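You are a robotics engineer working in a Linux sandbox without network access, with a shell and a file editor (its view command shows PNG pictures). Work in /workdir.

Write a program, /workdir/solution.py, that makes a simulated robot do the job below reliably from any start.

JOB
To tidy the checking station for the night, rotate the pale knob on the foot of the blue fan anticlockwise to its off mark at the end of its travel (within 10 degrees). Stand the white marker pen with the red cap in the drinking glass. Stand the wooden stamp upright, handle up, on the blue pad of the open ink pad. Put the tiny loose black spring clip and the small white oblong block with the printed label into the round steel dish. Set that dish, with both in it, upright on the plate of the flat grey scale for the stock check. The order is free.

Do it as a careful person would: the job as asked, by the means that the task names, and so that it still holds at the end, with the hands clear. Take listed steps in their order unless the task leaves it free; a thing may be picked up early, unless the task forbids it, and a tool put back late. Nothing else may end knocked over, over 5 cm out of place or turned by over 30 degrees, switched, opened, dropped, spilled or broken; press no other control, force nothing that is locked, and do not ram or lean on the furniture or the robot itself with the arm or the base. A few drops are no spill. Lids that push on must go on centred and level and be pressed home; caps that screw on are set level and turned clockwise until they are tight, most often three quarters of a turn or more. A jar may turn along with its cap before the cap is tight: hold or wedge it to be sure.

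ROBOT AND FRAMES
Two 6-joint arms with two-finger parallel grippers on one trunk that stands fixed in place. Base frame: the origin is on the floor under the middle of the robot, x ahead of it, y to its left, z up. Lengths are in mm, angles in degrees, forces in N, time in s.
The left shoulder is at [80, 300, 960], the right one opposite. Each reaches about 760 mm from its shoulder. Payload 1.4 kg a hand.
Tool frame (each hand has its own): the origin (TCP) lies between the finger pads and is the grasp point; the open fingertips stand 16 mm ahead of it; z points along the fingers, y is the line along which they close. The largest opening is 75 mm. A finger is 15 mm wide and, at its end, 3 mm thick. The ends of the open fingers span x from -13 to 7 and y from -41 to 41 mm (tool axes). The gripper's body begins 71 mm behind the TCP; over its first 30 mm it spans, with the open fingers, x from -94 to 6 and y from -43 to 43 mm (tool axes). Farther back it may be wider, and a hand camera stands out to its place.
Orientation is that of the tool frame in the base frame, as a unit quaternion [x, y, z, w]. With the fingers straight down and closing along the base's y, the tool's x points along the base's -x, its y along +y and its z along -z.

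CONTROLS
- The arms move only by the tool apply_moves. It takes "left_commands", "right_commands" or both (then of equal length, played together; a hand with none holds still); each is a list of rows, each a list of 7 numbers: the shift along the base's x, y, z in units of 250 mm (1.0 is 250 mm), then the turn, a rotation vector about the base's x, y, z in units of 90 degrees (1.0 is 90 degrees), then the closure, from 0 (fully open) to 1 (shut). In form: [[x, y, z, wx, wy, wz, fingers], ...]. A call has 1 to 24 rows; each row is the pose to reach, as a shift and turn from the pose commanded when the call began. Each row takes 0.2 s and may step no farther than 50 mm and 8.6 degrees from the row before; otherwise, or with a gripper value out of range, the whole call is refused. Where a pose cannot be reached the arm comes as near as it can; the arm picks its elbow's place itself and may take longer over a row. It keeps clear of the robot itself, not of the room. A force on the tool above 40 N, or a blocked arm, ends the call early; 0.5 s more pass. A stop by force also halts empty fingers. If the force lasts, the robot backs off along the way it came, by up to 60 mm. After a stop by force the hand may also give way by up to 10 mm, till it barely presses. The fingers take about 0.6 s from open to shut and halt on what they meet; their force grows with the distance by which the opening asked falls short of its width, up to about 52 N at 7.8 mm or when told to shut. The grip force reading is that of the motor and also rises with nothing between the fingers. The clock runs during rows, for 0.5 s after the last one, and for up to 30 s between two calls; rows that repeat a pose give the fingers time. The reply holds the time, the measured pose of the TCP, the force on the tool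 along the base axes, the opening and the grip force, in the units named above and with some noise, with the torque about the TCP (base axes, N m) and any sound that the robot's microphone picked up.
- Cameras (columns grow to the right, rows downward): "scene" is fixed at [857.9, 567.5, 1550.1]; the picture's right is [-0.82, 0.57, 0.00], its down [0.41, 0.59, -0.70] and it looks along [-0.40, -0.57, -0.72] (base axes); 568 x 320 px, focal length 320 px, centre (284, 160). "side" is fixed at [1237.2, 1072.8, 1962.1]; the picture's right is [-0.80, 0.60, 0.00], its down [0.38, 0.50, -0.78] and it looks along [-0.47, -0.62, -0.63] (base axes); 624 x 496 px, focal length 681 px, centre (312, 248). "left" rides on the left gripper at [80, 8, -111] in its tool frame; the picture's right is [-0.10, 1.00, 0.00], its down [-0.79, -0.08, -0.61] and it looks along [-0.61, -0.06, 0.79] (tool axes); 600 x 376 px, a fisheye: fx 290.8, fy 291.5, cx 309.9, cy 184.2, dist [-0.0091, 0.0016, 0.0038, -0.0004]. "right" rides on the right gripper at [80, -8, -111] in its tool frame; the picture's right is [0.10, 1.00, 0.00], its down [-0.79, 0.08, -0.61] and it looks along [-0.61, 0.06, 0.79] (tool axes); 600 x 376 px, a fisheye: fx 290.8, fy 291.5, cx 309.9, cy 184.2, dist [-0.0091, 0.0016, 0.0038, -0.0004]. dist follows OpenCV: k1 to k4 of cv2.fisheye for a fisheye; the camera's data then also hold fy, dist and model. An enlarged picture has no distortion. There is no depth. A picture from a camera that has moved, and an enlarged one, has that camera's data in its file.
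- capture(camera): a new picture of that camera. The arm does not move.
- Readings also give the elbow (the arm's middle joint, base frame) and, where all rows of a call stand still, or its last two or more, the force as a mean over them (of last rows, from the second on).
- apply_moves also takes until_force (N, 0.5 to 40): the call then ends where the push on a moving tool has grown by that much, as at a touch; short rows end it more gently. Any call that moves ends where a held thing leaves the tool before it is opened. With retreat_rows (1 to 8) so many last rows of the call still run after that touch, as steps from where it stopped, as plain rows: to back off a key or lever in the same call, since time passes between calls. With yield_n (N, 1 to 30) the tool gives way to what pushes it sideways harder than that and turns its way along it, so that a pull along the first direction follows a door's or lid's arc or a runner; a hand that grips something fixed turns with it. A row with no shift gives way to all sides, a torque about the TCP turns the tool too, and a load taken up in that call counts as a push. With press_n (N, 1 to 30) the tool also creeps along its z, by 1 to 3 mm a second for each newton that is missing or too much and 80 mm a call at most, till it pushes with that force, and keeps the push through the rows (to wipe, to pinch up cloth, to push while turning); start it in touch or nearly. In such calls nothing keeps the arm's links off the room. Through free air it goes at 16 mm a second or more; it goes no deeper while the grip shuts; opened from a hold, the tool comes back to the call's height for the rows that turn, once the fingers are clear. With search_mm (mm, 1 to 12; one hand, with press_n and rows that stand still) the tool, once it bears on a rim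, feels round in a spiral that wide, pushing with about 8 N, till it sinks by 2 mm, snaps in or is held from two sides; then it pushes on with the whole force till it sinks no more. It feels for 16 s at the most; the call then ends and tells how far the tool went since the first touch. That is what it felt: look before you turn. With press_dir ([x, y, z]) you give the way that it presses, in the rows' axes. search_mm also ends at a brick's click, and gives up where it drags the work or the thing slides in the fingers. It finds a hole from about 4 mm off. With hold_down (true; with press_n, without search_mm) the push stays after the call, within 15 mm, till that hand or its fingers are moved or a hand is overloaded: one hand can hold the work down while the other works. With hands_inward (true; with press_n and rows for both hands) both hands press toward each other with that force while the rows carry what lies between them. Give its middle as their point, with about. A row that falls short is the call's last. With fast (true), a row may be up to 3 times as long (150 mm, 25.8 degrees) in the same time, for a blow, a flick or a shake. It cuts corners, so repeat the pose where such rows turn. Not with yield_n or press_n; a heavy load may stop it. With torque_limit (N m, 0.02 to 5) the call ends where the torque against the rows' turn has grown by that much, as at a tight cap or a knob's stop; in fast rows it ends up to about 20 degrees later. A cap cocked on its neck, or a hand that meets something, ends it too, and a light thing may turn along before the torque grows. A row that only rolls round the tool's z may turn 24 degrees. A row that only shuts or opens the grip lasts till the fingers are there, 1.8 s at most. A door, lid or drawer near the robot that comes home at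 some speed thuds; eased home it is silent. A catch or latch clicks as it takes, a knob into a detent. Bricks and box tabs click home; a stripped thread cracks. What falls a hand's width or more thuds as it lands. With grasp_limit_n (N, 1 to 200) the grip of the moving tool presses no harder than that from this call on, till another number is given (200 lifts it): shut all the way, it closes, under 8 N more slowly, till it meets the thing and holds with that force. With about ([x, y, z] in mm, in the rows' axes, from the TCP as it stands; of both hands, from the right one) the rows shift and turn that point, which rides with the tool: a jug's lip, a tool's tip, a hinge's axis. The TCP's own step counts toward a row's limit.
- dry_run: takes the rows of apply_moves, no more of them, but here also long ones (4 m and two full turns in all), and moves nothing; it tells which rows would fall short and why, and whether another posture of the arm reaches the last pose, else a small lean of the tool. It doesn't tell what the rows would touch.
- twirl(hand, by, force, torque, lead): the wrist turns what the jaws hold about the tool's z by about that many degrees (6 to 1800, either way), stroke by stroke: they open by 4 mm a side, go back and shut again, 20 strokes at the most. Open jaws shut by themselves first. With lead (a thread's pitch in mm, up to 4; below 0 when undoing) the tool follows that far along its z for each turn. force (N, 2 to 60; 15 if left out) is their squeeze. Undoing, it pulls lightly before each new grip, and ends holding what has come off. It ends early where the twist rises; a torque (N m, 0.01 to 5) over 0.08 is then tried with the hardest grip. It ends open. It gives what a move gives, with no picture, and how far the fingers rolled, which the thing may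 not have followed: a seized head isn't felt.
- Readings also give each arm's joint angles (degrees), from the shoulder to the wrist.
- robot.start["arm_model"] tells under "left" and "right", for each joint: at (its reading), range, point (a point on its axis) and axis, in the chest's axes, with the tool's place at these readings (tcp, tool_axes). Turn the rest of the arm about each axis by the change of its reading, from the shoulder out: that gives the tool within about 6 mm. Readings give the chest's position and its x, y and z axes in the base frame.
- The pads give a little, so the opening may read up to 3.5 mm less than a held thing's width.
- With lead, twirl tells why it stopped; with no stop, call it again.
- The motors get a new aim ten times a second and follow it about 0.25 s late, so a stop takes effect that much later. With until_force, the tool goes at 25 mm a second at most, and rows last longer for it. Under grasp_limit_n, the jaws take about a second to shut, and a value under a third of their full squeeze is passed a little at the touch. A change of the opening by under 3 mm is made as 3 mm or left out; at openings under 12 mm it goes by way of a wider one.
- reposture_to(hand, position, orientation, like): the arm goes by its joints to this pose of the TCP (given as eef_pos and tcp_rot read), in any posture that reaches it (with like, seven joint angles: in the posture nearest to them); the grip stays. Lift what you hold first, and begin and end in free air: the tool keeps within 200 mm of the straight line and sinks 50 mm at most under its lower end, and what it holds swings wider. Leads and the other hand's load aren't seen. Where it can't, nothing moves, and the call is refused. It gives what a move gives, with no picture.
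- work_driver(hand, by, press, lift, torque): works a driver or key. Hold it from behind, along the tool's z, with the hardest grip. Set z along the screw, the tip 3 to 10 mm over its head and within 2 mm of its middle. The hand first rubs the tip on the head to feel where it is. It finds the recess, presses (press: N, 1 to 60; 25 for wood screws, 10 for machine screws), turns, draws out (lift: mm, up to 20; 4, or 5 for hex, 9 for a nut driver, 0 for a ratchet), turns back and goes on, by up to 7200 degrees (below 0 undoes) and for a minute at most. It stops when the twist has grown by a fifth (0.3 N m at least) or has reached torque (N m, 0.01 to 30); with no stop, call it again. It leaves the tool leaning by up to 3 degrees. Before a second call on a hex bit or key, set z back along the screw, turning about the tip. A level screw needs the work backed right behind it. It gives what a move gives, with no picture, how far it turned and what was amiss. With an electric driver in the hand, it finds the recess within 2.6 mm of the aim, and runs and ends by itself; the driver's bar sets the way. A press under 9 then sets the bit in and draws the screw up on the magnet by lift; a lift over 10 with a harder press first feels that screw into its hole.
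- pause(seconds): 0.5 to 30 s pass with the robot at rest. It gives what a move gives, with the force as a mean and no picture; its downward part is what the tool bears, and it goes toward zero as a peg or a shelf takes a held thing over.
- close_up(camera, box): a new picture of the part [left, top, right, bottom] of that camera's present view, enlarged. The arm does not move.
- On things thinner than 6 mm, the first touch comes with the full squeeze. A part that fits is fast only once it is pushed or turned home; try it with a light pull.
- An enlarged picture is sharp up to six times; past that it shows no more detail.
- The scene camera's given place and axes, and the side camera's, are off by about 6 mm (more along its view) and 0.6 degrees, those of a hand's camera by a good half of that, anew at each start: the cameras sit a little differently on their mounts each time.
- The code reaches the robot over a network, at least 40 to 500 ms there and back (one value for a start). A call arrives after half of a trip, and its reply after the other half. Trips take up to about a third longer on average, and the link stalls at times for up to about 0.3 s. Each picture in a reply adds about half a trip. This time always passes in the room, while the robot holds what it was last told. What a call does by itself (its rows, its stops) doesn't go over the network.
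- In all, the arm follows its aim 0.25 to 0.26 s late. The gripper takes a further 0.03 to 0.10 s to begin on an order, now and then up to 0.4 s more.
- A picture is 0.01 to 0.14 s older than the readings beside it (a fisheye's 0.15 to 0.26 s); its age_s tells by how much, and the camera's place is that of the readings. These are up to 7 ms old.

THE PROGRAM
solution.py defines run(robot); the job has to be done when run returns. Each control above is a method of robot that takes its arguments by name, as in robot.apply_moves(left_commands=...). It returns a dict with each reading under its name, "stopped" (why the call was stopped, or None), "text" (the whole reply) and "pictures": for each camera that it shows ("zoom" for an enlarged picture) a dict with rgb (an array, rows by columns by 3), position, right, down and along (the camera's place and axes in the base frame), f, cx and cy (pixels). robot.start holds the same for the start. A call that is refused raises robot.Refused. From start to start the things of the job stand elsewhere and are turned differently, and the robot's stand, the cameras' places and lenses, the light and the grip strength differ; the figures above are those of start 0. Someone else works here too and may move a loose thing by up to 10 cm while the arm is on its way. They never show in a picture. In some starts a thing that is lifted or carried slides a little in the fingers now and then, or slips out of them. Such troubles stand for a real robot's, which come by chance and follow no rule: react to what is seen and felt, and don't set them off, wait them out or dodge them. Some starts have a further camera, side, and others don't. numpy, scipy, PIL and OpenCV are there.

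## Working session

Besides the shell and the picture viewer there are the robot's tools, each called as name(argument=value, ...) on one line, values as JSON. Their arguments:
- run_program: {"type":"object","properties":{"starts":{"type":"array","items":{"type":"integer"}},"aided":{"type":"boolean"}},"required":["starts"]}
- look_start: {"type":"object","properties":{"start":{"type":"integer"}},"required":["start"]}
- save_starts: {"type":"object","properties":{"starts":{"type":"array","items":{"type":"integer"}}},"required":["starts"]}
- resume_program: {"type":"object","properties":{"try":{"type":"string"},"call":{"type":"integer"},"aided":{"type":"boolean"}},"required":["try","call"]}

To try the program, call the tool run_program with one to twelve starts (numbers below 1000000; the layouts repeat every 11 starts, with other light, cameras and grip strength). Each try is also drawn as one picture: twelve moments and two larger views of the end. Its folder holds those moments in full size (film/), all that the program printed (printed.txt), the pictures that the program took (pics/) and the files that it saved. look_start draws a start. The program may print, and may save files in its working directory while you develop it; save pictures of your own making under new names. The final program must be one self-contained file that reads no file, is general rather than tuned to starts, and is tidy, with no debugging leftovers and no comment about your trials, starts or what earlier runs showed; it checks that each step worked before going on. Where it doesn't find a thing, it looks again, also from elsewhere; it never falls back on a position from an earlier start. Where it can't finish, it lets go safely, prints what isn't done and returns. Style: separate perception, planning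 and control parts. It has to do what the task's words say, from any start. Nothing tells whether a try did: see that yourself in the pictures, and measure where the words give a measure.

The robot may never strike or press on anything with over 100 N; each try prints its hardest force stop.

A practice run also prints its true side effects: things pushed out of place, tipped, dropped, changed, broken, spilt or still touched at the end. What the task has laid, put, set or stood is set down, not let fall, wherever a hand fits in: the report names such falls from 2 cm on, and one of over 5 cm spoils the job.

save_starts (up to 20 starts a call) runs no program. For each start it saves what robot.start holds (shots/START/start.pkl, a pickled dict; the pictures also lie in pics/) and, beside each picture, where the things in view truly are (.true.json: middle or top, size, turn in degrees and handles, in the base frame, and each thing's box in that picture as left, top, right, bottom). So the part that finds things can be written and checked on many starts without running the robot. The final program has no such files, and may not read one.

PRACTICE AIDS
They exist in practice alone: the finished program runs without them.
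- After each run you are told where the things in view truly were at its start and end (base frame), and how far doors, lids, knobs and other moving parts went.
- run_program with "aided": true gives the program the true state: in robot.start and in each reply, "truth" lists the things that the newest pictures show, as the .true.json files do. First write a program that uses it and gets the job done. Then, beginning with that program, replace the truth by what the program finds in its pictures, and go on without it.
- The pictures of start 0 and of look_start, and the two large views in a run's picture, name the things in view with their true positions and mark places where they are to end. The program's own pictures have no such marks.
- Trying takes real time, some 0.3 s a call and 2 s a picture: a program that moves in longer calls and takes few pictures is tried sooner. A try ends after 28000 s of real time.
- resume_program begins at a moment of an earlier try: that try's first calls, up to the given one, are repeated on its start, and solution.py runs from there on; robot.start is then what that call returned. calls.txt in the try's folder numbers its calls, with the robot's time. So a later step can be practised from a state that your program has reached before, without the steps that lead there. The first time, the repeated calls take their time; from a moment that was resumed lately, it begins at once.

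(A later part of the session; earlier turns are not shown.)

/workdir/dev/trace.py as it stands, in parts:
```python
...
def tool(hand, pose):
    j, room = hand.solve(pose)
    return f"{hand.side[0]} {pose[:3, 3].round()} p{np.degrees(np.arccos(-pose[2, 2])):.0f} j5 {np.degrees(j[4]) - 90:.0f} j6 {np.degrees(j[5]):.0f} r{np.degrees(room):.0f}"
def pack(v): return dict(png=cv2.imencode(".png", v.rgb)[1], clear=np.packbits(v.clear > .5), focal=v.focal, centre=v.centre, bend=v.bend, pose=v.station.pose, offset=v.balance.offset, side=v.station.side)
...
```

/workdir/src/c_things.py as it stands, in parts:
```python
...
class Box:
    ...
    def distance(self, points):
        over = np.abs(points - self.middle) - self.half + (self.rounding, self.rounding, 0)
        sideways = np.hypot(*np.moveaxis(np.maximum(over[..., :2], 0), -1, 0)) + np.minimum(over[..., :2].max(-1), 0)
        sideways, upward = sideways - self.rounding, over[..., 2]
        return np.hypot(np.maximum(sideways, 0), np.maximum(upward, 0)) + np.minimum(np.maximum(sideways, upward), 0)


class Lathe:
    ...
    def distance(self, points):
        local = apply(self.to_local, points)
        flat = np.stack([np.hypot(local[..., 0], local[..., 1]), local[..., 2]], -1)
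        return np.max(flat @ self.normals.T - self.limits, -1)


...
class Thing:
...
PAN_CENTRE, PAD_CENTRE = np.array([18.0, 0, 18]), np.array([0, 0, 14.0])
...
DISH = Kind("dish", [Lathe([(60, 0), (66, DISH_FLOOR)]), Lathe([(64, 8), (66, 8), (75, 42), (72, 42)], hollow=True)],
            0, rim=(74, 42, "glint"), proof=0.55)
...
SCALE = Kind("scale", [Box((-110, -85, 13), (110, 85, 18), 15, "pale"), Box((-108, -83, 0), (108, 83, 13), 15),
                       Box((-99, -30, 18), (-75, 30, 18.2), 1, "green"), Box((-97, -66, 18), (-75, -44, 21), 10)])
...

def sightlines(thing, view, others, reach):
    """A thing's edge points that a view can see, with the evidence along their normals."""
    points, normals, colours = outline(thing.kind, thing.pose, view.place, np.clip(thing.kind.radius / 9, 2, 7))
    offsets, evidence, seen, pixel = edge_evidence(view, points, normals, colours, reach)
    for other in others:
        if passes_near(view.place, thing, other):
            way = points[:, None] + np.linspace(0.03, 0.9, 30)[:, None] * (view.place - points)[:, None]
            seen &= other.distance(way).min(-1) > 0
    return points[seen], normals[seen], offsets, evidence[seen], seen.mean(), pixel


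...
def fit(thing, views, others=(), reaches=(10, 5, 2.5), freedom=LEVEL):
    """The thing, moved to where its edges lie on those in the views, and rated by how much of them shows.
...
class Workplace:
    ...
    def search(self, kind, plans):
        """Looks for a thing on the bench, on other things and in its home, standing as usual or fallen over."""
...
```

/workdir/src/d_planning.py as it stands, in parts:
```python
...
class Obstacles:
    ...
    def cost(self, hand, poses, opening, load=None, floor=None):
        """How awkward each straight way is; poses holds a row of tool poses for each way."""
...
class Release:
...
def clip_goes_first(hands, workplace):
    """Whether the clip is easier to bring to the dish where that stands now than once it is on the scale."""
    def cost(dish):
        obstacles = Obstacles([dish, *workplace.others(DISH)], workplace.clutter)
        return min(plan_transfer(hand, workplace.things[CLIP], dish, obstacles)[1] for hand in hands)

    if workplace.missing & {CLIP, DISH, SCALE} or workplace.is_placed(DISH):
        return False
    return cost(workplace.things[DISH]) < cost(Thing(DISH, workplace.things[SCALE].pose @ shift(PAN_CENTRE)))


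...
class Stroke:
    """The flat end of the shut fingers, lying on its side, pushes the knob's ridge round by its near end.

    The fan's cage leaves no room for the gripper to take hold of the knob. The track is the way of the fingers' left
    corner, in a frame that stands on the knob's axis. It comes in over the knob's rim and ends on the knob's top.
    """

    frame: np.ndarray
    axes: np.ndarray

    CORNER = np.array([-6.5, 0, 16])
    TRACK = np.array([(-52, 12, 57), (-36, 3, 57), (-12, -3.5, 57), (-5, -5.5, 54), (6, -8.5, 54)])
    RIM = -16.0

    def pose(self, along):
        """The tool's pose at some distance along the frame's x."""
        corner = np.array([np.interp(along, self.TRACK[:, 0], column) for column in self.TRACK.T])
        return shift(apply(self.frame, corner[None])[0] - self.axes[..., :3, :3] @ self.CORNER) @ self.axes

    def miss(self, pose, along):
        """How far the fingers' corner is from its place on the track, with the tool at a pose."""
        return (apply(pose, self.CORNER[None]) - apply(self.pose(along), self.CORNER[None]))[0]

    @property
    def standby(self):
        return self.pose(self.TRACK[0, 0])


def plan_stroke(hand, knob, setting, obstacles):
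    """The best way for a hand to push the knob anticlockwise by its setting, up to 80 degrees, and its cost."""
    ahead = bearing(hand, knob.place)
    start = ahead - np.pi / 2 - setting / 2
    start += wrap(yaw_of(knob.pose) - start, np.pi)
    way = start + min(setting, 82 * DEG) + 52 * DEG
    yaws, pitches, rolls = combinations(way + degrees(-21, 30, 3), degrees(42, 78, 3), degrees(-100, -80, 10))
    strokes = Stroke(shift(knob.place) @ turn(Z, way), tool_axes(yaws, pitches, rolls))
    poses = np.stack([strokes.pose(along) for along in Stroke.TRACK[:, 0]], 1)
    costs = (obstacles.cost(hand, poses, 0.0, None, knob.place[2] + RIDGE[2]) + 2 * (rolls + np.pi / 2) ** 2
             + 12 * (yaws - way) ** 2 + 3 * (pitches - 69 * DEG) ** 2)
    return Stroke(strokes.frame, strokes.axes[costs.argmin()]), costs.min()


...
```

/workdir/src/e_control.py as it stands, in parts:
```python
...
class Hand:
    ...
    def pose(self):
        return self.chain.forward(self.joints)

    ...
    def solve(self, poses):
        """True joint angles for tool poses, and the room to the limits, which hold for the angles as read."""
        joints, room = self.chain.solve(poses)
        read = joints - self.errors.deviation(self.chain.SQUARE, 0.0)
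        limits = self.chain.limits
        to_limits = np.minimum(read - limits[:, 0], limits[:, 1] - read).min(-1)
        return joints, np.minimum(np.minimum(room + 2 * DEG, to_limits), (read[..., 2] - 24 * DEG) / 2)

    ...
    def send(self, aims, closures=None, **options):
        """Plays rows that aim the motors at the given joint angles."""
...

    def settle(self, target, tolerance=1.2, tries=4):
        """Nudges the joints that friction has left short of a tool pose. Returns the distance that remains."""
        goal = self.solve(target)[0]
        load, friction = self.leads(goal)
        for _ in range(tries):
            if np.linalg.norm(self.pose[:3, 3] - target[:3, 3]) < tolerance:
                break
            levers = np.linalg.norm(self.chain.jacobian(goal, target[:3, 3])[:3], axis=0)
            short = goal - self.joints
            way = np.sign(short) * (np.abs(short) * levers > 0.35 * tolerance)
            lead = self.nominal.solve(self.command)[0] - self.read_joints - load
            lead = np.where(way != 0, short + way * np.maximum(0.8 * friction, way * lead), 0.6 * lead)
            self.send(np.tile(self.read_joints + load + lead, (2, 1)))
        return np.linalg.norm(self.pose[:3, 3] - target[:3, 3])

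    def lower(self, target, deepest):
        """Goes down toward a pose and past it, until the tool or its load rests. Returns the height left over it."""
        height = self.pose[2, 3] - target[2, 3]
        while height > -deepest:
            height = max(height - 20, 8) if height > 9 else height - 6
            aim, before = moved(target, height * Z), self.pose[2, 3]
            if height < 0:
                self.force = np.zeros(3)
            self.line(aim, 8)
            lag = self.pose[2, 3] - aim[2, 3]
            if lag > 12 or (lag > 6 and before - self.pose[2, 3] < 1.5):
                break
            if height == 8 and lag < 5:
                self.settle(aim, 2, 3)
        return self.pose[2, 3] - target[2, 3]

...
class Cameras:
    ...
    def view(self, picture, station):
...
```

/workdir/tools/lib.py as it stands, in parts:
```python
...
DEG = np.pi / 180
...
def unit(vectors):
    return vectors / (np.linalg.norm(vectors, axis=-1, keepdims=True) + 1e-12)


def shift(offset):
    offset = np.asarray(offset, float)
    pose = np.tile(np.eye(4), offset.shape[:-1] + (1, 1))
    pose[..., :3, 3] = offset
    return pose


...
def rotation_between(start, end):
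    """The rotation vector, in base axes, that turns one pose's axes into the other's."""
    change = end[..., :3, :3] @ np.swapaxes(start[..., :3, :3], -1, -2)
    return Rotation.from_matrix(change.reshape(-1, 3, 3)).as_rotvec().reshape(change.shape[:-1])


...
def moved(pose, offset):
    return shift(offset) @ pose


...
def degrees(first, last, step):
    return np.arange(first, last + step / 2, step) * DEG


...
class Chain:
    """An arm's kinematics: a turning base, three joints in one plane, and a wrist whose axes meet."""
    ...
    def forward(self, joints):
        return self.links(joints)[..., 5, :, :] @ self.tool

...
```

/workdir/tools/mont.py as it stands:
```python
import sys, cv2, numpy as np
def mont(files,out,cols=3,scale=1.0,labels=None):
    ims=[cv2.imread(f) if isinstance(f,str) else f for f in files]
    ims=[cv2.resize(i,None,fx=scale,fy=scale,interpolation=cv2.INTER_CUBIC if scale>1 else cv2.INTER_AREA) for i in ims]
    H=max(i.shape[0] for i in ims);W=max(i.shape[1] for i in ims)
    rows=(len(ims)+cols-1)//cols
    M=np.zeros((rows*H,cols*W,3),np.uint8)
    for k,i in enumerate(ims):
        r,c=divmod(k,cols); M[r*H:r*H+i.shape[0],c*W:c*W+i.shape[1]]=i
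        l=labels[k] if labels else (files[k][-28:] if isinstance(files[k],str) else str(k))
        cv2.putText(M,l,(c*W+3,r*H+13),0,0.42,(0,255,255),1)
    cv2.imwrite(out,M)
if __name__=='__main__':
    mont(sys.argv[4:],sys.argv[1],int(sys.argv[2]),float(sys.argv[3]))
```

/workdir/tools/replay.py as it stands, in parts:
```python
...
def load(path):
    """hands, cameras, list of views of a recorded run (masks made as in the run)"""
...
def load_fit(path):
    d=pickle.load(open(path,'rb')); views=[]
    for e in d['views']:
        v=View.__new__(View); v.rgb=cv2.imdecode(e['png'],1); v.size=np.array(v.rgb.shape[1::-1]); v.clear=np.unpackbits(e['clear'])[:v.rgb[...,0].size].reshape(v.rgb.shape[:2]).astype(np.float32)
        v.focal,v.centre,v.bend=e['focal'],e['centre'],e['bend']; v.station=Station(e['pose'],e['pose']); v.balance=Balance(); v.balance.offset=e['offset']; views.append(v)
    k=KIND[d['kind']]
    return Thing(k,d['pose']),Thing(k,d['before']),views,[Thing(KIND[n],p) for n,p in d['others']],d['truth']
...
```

View /tmp/m.png

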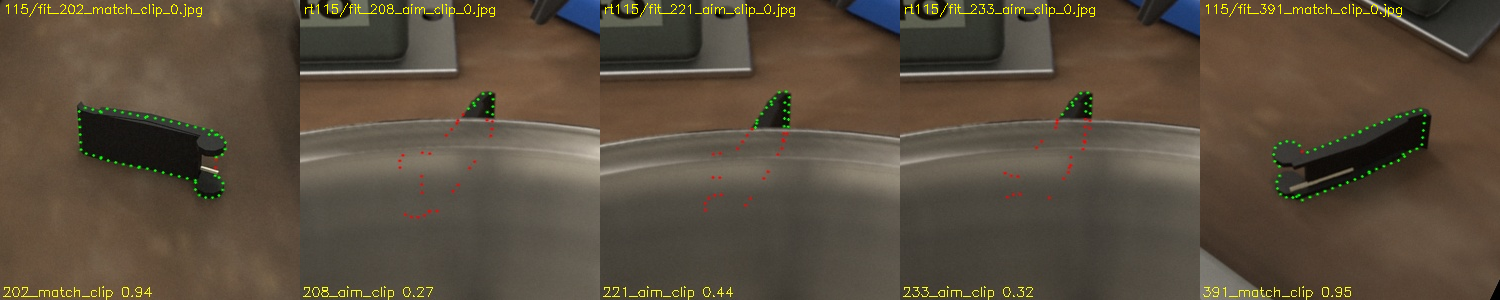

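```bash
cd /workdir && cat > /tmp/s2.py <<'EOF'
import sys; sys.path.insert(0,'/workdir/tools')
from replay import *
np.set_printoptions(precision=1)
for path,lo,hi in (('runs/018_start104',247,258),('runs/018_start103',227,231)):
    start=pickle.load(open(path+'/start.pkl','rb'))
    for d in pickle.load(open(path+'/sends.pkl','rb')):
        if lo<=d['n']<=hi:
            c=Chain(start['arm_model'][d['side']],np.array(start['chest position'])); A,B,C=c.forward(d['aims'][-1]),c.forward(d['before']),c.forward(d['after'])
            print(d['n'],d['caller'][:6],'q',np.degrees(d['after']),'aim',A[:3,3],'read',C[:3,3],'aim-read',(A-C)[:3,3],np.degrees(rotation_between(C,A)))
EOF
OMP_NUM_THREADS=1 python /tmp/s2.py
```

```text
247 follow q [-0.7 70.  38.2 67.6 79.7 93.3] aim [ 601.7 -232.3  797.3] read [ 599.4 -234.1  801.7] aim-read [ 2.3  1.8 -4.5] [-0.2  0.2 -0.3]
248 settle q [-0.6 69.7 38.8 67.2 79.7 93.5] aim [ 602.6 -231.3  798. ] read [ 599.7 -232.8  801.9] aim-read [ 2.9  1.5 -3.9] [-0.1  0.3  0.1]
249 settle q [-0.8 72.9 31.8 70.9 79.8 93.6] aim [ 603.9 -235.2  798.8] read [ 605.7 -235.3  804.4] aim-read [-1.8  0.1 -5.6] [ 0.   0.6 -0. ]
250 settle q [-1.  69.  39.5 67.1 79.6 93.5] aim [ 602.9 -237.3  808.3] read [ 599.1 -236.5  805.2] aim-read [ 3.7 -0.8  3.1] [-0.2 -0.4 -0.1]
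251 settle q [-0.9 70.3 35.5 68.9 79.6 93.5] aim [ 604.5 -234.7  805.9] read [ 605.7 -235.2  812. ] aim-read [-1.2  0.5 -6.1] [-0.1  0.8  0. ]
254 follow q [-0.2 73.5 36.  65.5 79.7 94. ] aim [ 606.5 -227.2  773.9] read [ 607.2 -229.4  781.1] aim-read [-0.7  2.2 -7.2] [-0.2  0.9 -0.2]
255 settle q [-0.1 75.2 33.1 67.1 79.7 94.2] aim [ 604.7 -226.   772. ] read [ 608.1 -228.6  778.5] aim-read [-3.4  2.6 -6.5] [-0.1  1.2  0.3]
256 settle q [-0.2 73.3 37.  66.3 79.7 94.3] aim [ 604.1 -227.   785.7] read [ 600.7 -228.9  778.5] aim-read [3.3 1.9 7.2] [-0.  -0.5  0.2]
257 settle q [-0.2 73.9 34.1 67.2 79.8 94.3] aim [ 609.2 -227.8  786. ] read [ 607.6 -228.9  785.5] aim-read [1.6 1.1 0.5] [0.  0.1 0.1]
258 settle q [-0.1 74.3 34.  66.1 79.8 94.3] aim [ 609.8 -228.2  774.7] read [ 611.3 -228.5  782.9] aim-read [-1.6  0.3 -8.2] [0.1 0.9 0.1]
227 follow q [ -0.1  58.8  54.3  41.6 105.   28.7] aim [623.3 325.8 815.7] read [622.2 324.1 822.3] aim-read [ 1.   1.7 -6.5] [-0.1  0.3 -0. ]
228 settle q [ -0.1  59.1  54.2  41.5 105.   28.8] aim [621.4 325.1 812.4] read [622.7 323.9 820.7] aim-read [-1.3  1.2 -8.3] [-0.   0.7 -0. ]
229 settle q [ -0.1  59.1  54.7  41.6 105.   28.8] aim [618.  324.6 813.2] read [619.9 323.8 817.8] aim-read [-2.   0.8 -4.6] [ 0.   0.7 -0. ]
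230 settle q [ -0.2  59.1  54.4  41.7 105.   28.8] aim [622.5 325.5 819.9] read [620.6 324.3 819. ] aim-read [1.9 1.2 0.9] [ 0.4 -0.3  0.1]
231 settle q [ -0.1  59.2  53.2  42.1 105.1  28.8] aim [623.7 325.9 822.3] read [624.5 324.2 824.4] aim-read [-0.8  1.7 -2.1] [0.4 0.1 0.1]
```

```bash
cd /workdir && cat > /tmp/s3.py <<'EOF'
import sys,glob; sys.path.insert(0,'/workdir/tools')
from replay import *
np.set_printoptions(precision=2)
R=[]
for path in sorted(glob.glob('runs/018_start*')):
    for d in pickle.load(open(path+'/sends.pkl','rb')):
        if not d['force'].any(): R.append((d['caller'],np.degrees(d['after']),np.degrees(d['aims'][-1]-d['after']),np.degrees(d['after']-d['before']),path))
for caller in ('creep','settle','follow'):
    print(caller)
    for lo,hi in ((20,42),(42,55),(55,70),(70,90),(90,150)):
        out=[]
        for j in (1,2,3):
            for sg in (1,-1):
                x=np.array([r[2][j] for r in R if r[0]==caller and lo<r[1][2]<=hi and sg*r[3][j]>.08])
                out.append(f"j{j+1}{'+' if sg>0 else '-'} {x.mean():5.2f}±{x.std():.2f}({len(x):3d})" if len(x)>2 else ' '*20)
        print(lo,hi,*out)
EOF
OMP_NUM_THREADS=1 python /tmp/s3.py; cat runs/018_start1*/log.txt | grep -E "\] (line|settle)" | python -c "
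import sys,re,numpy as np
L=[l for l in sys.stdin]; P=[]
for a,b in zip(L,L[1:]):
    if 'line' in a and 'settle' in b:
        f=lambda l:np.linalg.norm([float(x) for x in re.findall(r'\[([^]]*)\]',l)[-1].split()]); P.append((f(a),f(b),int(b[1:].split()[0])-int(a[1:].split()[0])))
P=np.array(P); print(len(P),np.percentile(P,[25,50,75,90,95,99],axis=0).round(1).T)"
```

```text
creep
20 42                                                                                                                              
42 55 j2+  1.16±0.15( 34)                                           j3- -1.24±0.29( 34) j4+ -0.58±0.56( 30)                     
55 70 j2+  0.91±0.19(114)                                           j3- -0.74±0.31(118) j4+  0.14±0.44(109) j4- -0.50±0.52(  4)
70 90 j2+  0.85±0.14(168)                                           j3- -0.67±0.33(196) j4+ -0.01±0.58(149) j4- -0.18±0.54( 12)
90 150 j2+  0.73±0.16(119) j2-  0.56±0.14(  3)                      j3- -0.55±0.29(137) j4+  0.18±0.50(112) j4-  0.07±0.73(  7)
settle
20 42 j2+  0.88±0.84(  9) j2-  0.36±1.12(  7) j3+ -1.87±1.49(  7) j3- -1.04±1.28( 10) j4+  0.59±0.80(  7) j4-  0.84±0.88( 10)
42 55 j2+  0.76±0.38( 14) j2- -0.66±0.56( 21) j3+ -0.10±0.68( 23) j3- -0.54±0.67( 19) j4+  0.14±0.45( 23) j4-  0.17±0.44( 20)
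55 70 j2+  0.68±0.29(  7) j2- -0.78±0.15( 11) j3+ -0.08±0.42( 13) j3- -0.23±0.51( 12) j4+  0.02±0.33( 10) j4-  0.12±0.41( 15)
70 90 j2+  0.61±0.14(  4) j2- -0.19±0.52(  4) j3+  0.38±0.29(  4) j3- -0.17±0.51(  7) j4+  0.20±0.28(  7) j4- -0.32±0.33(  5)
90 150 j2+  0.61±0.21(  8) j2- -0.67±0.06(  6) j3+  0.08±0.35( 14) j3- -0.40±0.23( 17) j4+  0.11±0.25( 18) j4- -0.12±0.31( 15)
follow
20 42 j2+  0.96±0.52( 21) j2- -1.12±0.22(  3) j3+ -0.15±0.93(  8) j3- -0.73±1.02( 16) j4+  0.46±0.91( 12) j4-  0.22±0.65( 13)
42 55 j2+  0.78±0.33( 64) j2- -0.59±0.83( 37) j3+ -0.04±0.85( 33) j3- -0.39±0.56( 70) j4+  0.31±0.50( 52) j4- -0.31±0.66( 51)
55 70 j2+  0.76±0.28(165) j2- -0.71±0.54( 83) j3+  0.20±0.39( 98) j3- -0.46±0.53(158) j4+  0.27±0.40(127) j4- -0.27±0.46(128)
70 90 j2+  0.71±0.30(187) j2- -0.76±0.41(183) j3+  0.30±0.32(198) j3- -0.45±0.39(177) j4+  0.33±0.30(135) j4- -0.33±0.43(245)
90 150 j2+  0.67±0.32(114) j2- -0.60±0.36(201) j3+  0.33±0.25(256) j3- -0.48±0.33( 61) j4+  0.34±0.32(138) j4- -0.31±0.46(183)
246 [[0.9 1.2 1.7 2.5 2.9 4. ]
 [0.8 1.  1.4 1.9 2.7 5.1]
 [0.  0.  1.  3.  4.  4. ]]
```

```bash
cd /workdir && for s in 109 104 116 101; do echo == $s; grep -E "miss -?[0-9]+ at" runs/018_start$s/log.txt | awk 'NR>13 && NR<=30' | sed -E 's/^\[[^]]*\] miss //; s/ miss \[[^]]*\]//; s/ felt \[[^]]*\]//; s/ +/ /g' | tr '\n' ';' | cut -c1-620; echo; done; grep -E "standby" runs/018_start1{09,04,16,01}/log.txt | cut -c1-170
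```

```text
== 109
-16 at [-16.1 -2. 56.5] knob 80.0 ;-15 at [-15.1 -2.4 56.6] knob 80.0 ;-13 at [-14.6 -2.9 56.5] knob 79.8 ;-12 at [-14.6 -2.9 55.3] knob 79.8 ;-10 at [-14.4 -3.1 53.8] knob 79.7 ;-9 at [-14.4 -3.6 51.6] knob 79.6 ;-8 at [-14.3 -3.7 51.4] knob 79.5 ;-6 at [-14.1 -4.5 50.8] knob 79.5 ;-5 at [-13.9 -6. 49.7] knob 79.0 ;-49 at [-51.5 11.8 54.8] knob 78.7 ;-47 at [-46.8 6.4 56.4] knob 78.7 ;-44 at [-43.3 8.7 60.1] knob 78.7 ;-42 at [-41.7 6.5 56.2] knob 78.7 ;-39 at [-39.2 4.8 57.2] knob 78.7 ;-37 at [-35.9 4.1 58.2] knob 78.7 ;-34 at [-33.8 2.6 56.6] knob 78.7 ;-31 at [-31.3 1.6 57.1] knob 78.7 ;

== 104
-16 at [-16.1 -2.2 57.7] knob 80.0 ;-15 at [-14.9 -2. 56.7] knob 80.0 ;-13 at [-14.6 -2.7 55.2] knob 79.7 ;-12 at [-14.4 -3. 54.3] knob 79.7 ;-10 at [-14.2 -2.9 51.5] knob 79.6 ;-9 at [-13.7 -3.2 50.8] knob 79.6 ;-8 at [-13.7 -4.1 50.1] knob 79.5 ;-6 at [-11.8 -8.6 49. ] knob 77.2 ;-5 at [ -8. -11.5 48.8] knob 74.6 ;-4 at [ -7.3 -11.9 48.6] knob 72.0 ;-2 at [ -5.5 -12.8 48.5] knob 59.3 ;-1 at [ -4.9 -13.4 48.5] knob 58.4 ;0 at [ -4.4 -14.3 48.4] knob 58.2 ;2 at [ -4.1 -14.5 48.2] knob 57.4 ;3 at [ -3.1 -15. 48.1] knob 53.1 ;5 at [ -0.2 -16.3 48.3] knob 40.4 ;6 at [ 1.2 -17.4 48.3] knob 34.4 ;

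== 116
-16 at [-15.6 -2.8 57.8] knob 80.0 ;-15 at [-15.4 -3.3 56.4] knob 79.9 ;-13 at [-15.1 -3.9 52.7] knob 79.9 ;-12 at [-15.3 -4.6 51.7] knob 79.9 ;-10 at [-15.2 -5.6 50.4] knob 79.8 ;-9 at [-13.9 -8.3 49.9] knob 79.0 ;-8 at [-12. -9.8 49.8] knob 75.3 ;-6 at [-11.3 -10.3 49.5] knob 74.3 ;-5 at [ -8.8 -10.9 49.5] knob 72.3 ;-4 at [ -6.5 -12.7 49.3] knob 58.8 ;-2 at [ -6.4 -12.7 49.2] knob 58.8 ;-1 at [ -6. -13.5 49. ] knob 57.1 ;0 at [ -2.9 -14.3 49.4] knob 44.3 ;2 at [ -1.4 -15.4 49.3] knob 38.6 ;3 at [ -0.7 -16.3 49.2] knob 35.5 ;5 at [ 1.4 -17.4 49.6] knob 25.0 ;6 at [ 2.1 -17.5 49.5] knob 21.9 ;

== 101
-16 at [-15.8 -1.6 57.4] knob 80.0 ;-15 at [-15. -2.3 57. ] knob 79.8 ;-13 at [-14.9 -3.1 54.5] knob 79.8 ;-12 at [-14.5 -3.3 54.1] knob 78.2 ;-10 at [-13.6 -3.6 53.8] knob 72.8 ;-9 at [-11. -4.2 55.5] knob 59.1 ;-8 at [-10.4 -4.2 53.4] knob 56.4 ;-6 at [-9.6 -4.3 53.6] knob 53.0 ;-5 at [-5.6 -5. 53.9] knob 37.4 ;-4 at [-5.7 -5. 53.1] knob 37.0 ;-2 at [-4.4 -6.5 52.8] knob 21.3 ;-1 at [-2.2 -7.3 53.3] knob 0.0 ;0 at [-0.7 -8.2 53.5] knob -0.0 ;2 at [ 0.8 -10. 53.3] knob -0.0 ;3 at [ 1.6 -11.1 53.1] knob -0.0 ;5 at [ 2.9 -12.2 53.3] knob -0.0 ;6 at [ 3.8 -12.9 53.1] knob -0.0 ;
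```

```bash
cd /workdir && python - <<'EOF'
p='src/d_planning.py'; s=open(p).read()
s=s.replace('''    TRACK = np.array([(-52, 12, 57), (-36, 3, 57), (-12, -3.5, 57), (-5, -5.5, 54), (6, -8.5, 54)])''',
'''    TRACK = np.array([(-52, 14, 57), (-36, 6, 57), (-15, -1, 57), (-10, -5, 56.5), (-5, -6, 54), (6, -8.5, 54)])''')
s=s.replace("way = start + min(setting, 82 * DEG) + 52 * DEG","way = start + min(setting, 82 * DEG) + 47 * DEG")
s=s.replace('''    """Whether the clip is easier to bring to the dish where that stands now than once it is on the scale."""''',
'''    """Whether to bring the clip to the dish before that is on the scale, where it leaves less room around the clip."""''')
s=s.replace('''    return cost(workplace.things[DISH]) < cost(Thing(DISH, workplace.things[SCALE].pose @ shift(PAN_CENTRE)))''',
'''    return cost(workplace.things[DISH]) < cost(Thing(DISH, workplace.things[SCALE].pose @ shift(PAN_CENTRE))) + 3''')
open(p,'w').write(s)

p='src/e_control.py'; s=open(p).read()
a=s.index("    def settle(self"); b=s.index("    def lower(self")
s=s[:a]+'''    def settle(self, target, tolerance=1.4, tries=4):
        """Nudges the tool toward a place that friction has left it short of. Returns the distance that remains."""
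        for _ in range(tries):
            short = (target - self.pose)[:3, 3]
            if np.linalg.norm(short) < tolerance:
                break
            self.send(np.tile(self.nominal.solve(moved(self.command, np.clip(0.9 * short, -3, 3)))[0], (2, 1)))
        return np.linalg.norm((target - self.pose)[:3, 3])

'''+s[b:]
open(p,'w').write(s)

p='src/c_things.py'; s=open(p).read()
s=s.replace('''            way = points[:, None] + np.linspace(0.03, 0.9, 30)[:, None] * (view.place - points)[:, None]
            seen &= other.distance(way).min(-1) > 0
''','''            steps = SIGHT_STEPS[SIGHT_STEPS < np.linalg.norm(view.place - thing.middle)]
            seen &= other.distance(points[:, None] + steps[:, None] * unit(view.place - points)[:, None]).min(-1) > 0.5
''').replace('''def sightlines(thing, view, others, reach):''','''SIGHT_STEPS = np.r_[np.arange(7, 120, 3), np.arange(120, 600, 25)]


def sightlines(thing, view, others, reach):''')
open(p,'w').write(s)
p='dev/trace.py'; s=open(p).read()
s=s.replace("np.arccos(-pose[2, 2])","np.arccos(np.clip(-pose[2, 2], -1, 1))")
open(p,'w').write(s)
EOF
python build.py trace; cat > /tmp/c4.py <<'EOF'
import sys,glob; sys.path.insert(0,'/workdir/tools')
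from replay import *
import re
for f in sys.argv[1:]:
    t,b,views,others,T=load_fit(f); t0=time.time(); m=fit(b,views,others)
    n=int(f.split('fit_')[1][:3]); old=[l for l in open(f[:f.index('fit_')]+'log.txt') if l.startswith(f'[{n} ') and ' aim ' in l][0]
    q=float(re.search(r' q([0-9.]+)',old)[1])
    if abs(q-m.quality)>.04 or m.quality<.65: print(f[9:],'old',re.search(r'q[0-9.]+ e[0-9.]+',old)[0],f"new q{m.quality:.2f} e{m.exposure:.1f}",m.middle-t.middle,f"{time.time()-t0:.2f}s")
EOF
OMP_NUM_THREADS=1 python /tmp/c4.py runs/018_start1*/fit_*_aim_*.pkl; cat /tmp/mc.py
```

```text
start101/fit_094_aim_clip.pkl old q0.15 e1.4 new q0.15 e1.4 [0. 0. 0.] 0.03s
start101/fit_256_aim_stamp.pkl old q0.63 e1.0 new q0.63 e1.0 [0. 0. 0.] 0.01s
start103/fit_287_aim_pen.pkl old q0.01 e0.9 new q0.01 e0.9 [0. 0. 0.] 0.02s
start104/fit_144_aim_dish.pkl old q0.23 e0.8 new q0.23 e0.8 [0. 0. 0.] 0.01s
start115/fit_184_aim_clip.pkl old q0.10 e1.4 new q0.10 e1.4 [0. 0. 0.] 0.04s
start115/fit_208_aim_clip.pkl old q0.27 e0.9 new q0.00 e0.0 [-0.03 -0.1   0.  ] 0.03s
start115/fit_221_aim_clip.pkl old q0.44 e0.9 new q0.85 e0.5 [-0.29  0.14  0.  ] 0.03s
start115/fit_233_aim_clip.pkl old q0.32 e0.8 new q0.00 e0.0 [0.   0.02 0.  ] 0.03s
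start116/fit_142_aim_dish.pkl old q0.27 e0.7 new q0.27 e0.7 [0. 0. 0.] 0.01s
import sys; sys.path.insert(0,'/workdir/tools')
from replay import *
kind=KIND[sys.argv[1]]; rng=np.random.default_rng(int(sys.argv[2])); N=int(sys.argv[3]); placed=len(sys.argv)>4
res=[]
for i in range(N):
    n=100+i%11; hands,T,cl=world(n)
    if placed or kind in (BLOCK,PEN,STAMP): T[DISH]=Thing(DISH,T[SCALE].pose@shift(PAN_CENTRE))
    while True:
        d=rng.uniform(60,100)*heading(rng.uniform(0,7)); yaw=rng.uniform(-.5,.5)
        t=Thing(kind,moved(pivoted(T[kind].pose,T[kind].place,yaw*Z),d)); P=apply(t.pose,kind.skin)
        if P[:,0].min()>285 and min(o.distance(P).min() for o in T.values() if o.kind is not kind)>15 and cl.distance(P).min()>15: break
    T[kind]=t; ob=Obstacles(T.values(),cl); t0=time.process_time()
    r={s:plan_transfer(h,t,T[HOMES[kind]],ob) for s,h in hands.items()}
    s=min(r,key=lambda s:r[s][1]); g,c=r[s]; res.append(c)
    near=min((o for o in T.values() if o.kind is not kind),key=lambda o:o.distance(P).min())
    if c>5: print(n,t.place[:2].round(),f"yaw {np.degrees(yaw_of(t.pose)):.0f} near {near.kind.name} {near.distance(P).min():.0f} cpu {time.process_time()-t0:.0f}",g and f"{s[0]} {g.cost:.1f} of {c:.1f} {describe(hands[s],g.pose)}" or f"NONE {[len(plan_grasps(h,t,ob)) for h in hands.values()]}",flush=True)
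print(kind.name,np.sort(res).round(1))
```

```bash
cd /workdir && ls && wc -l src/*.py solution.py && cat build.py && python build.py trace && python -c "import ast;ast.parse(open('solution.py').read())"
```

```text
build.py
dev
pics
runs
shots
solution.py
src
start0
tools
v
   253 src/a_geometry.py
   361 src/b_cameras.py
   578 src/c_things.py
   359 src/d_planning.py
   238 src/e_control.py
   367 src/f_job.py
  2286 solution.py
  4442 total
"""build.py [dev file ...]: writes lib.py (all sources) and solution.py (sources plus dev hooks, if any)."""
import glob, sys
text = "\n\n".join(open(f).read().strip("\n") + "\n" for f in sorted(glob.glob("/workdir/src/*.py")))
open("/workdir/tools/lib.py", "w").write(text)
if sys.argv[1:] != ["lib"]:
    for name in sys.argv[1:]:
        text += "\n\n" + open(f"/workdir/dev/{name}.py").read()
    open("/workdir/solution.py", "w").write(text)
compile(text, "solution.py", "exec")
```

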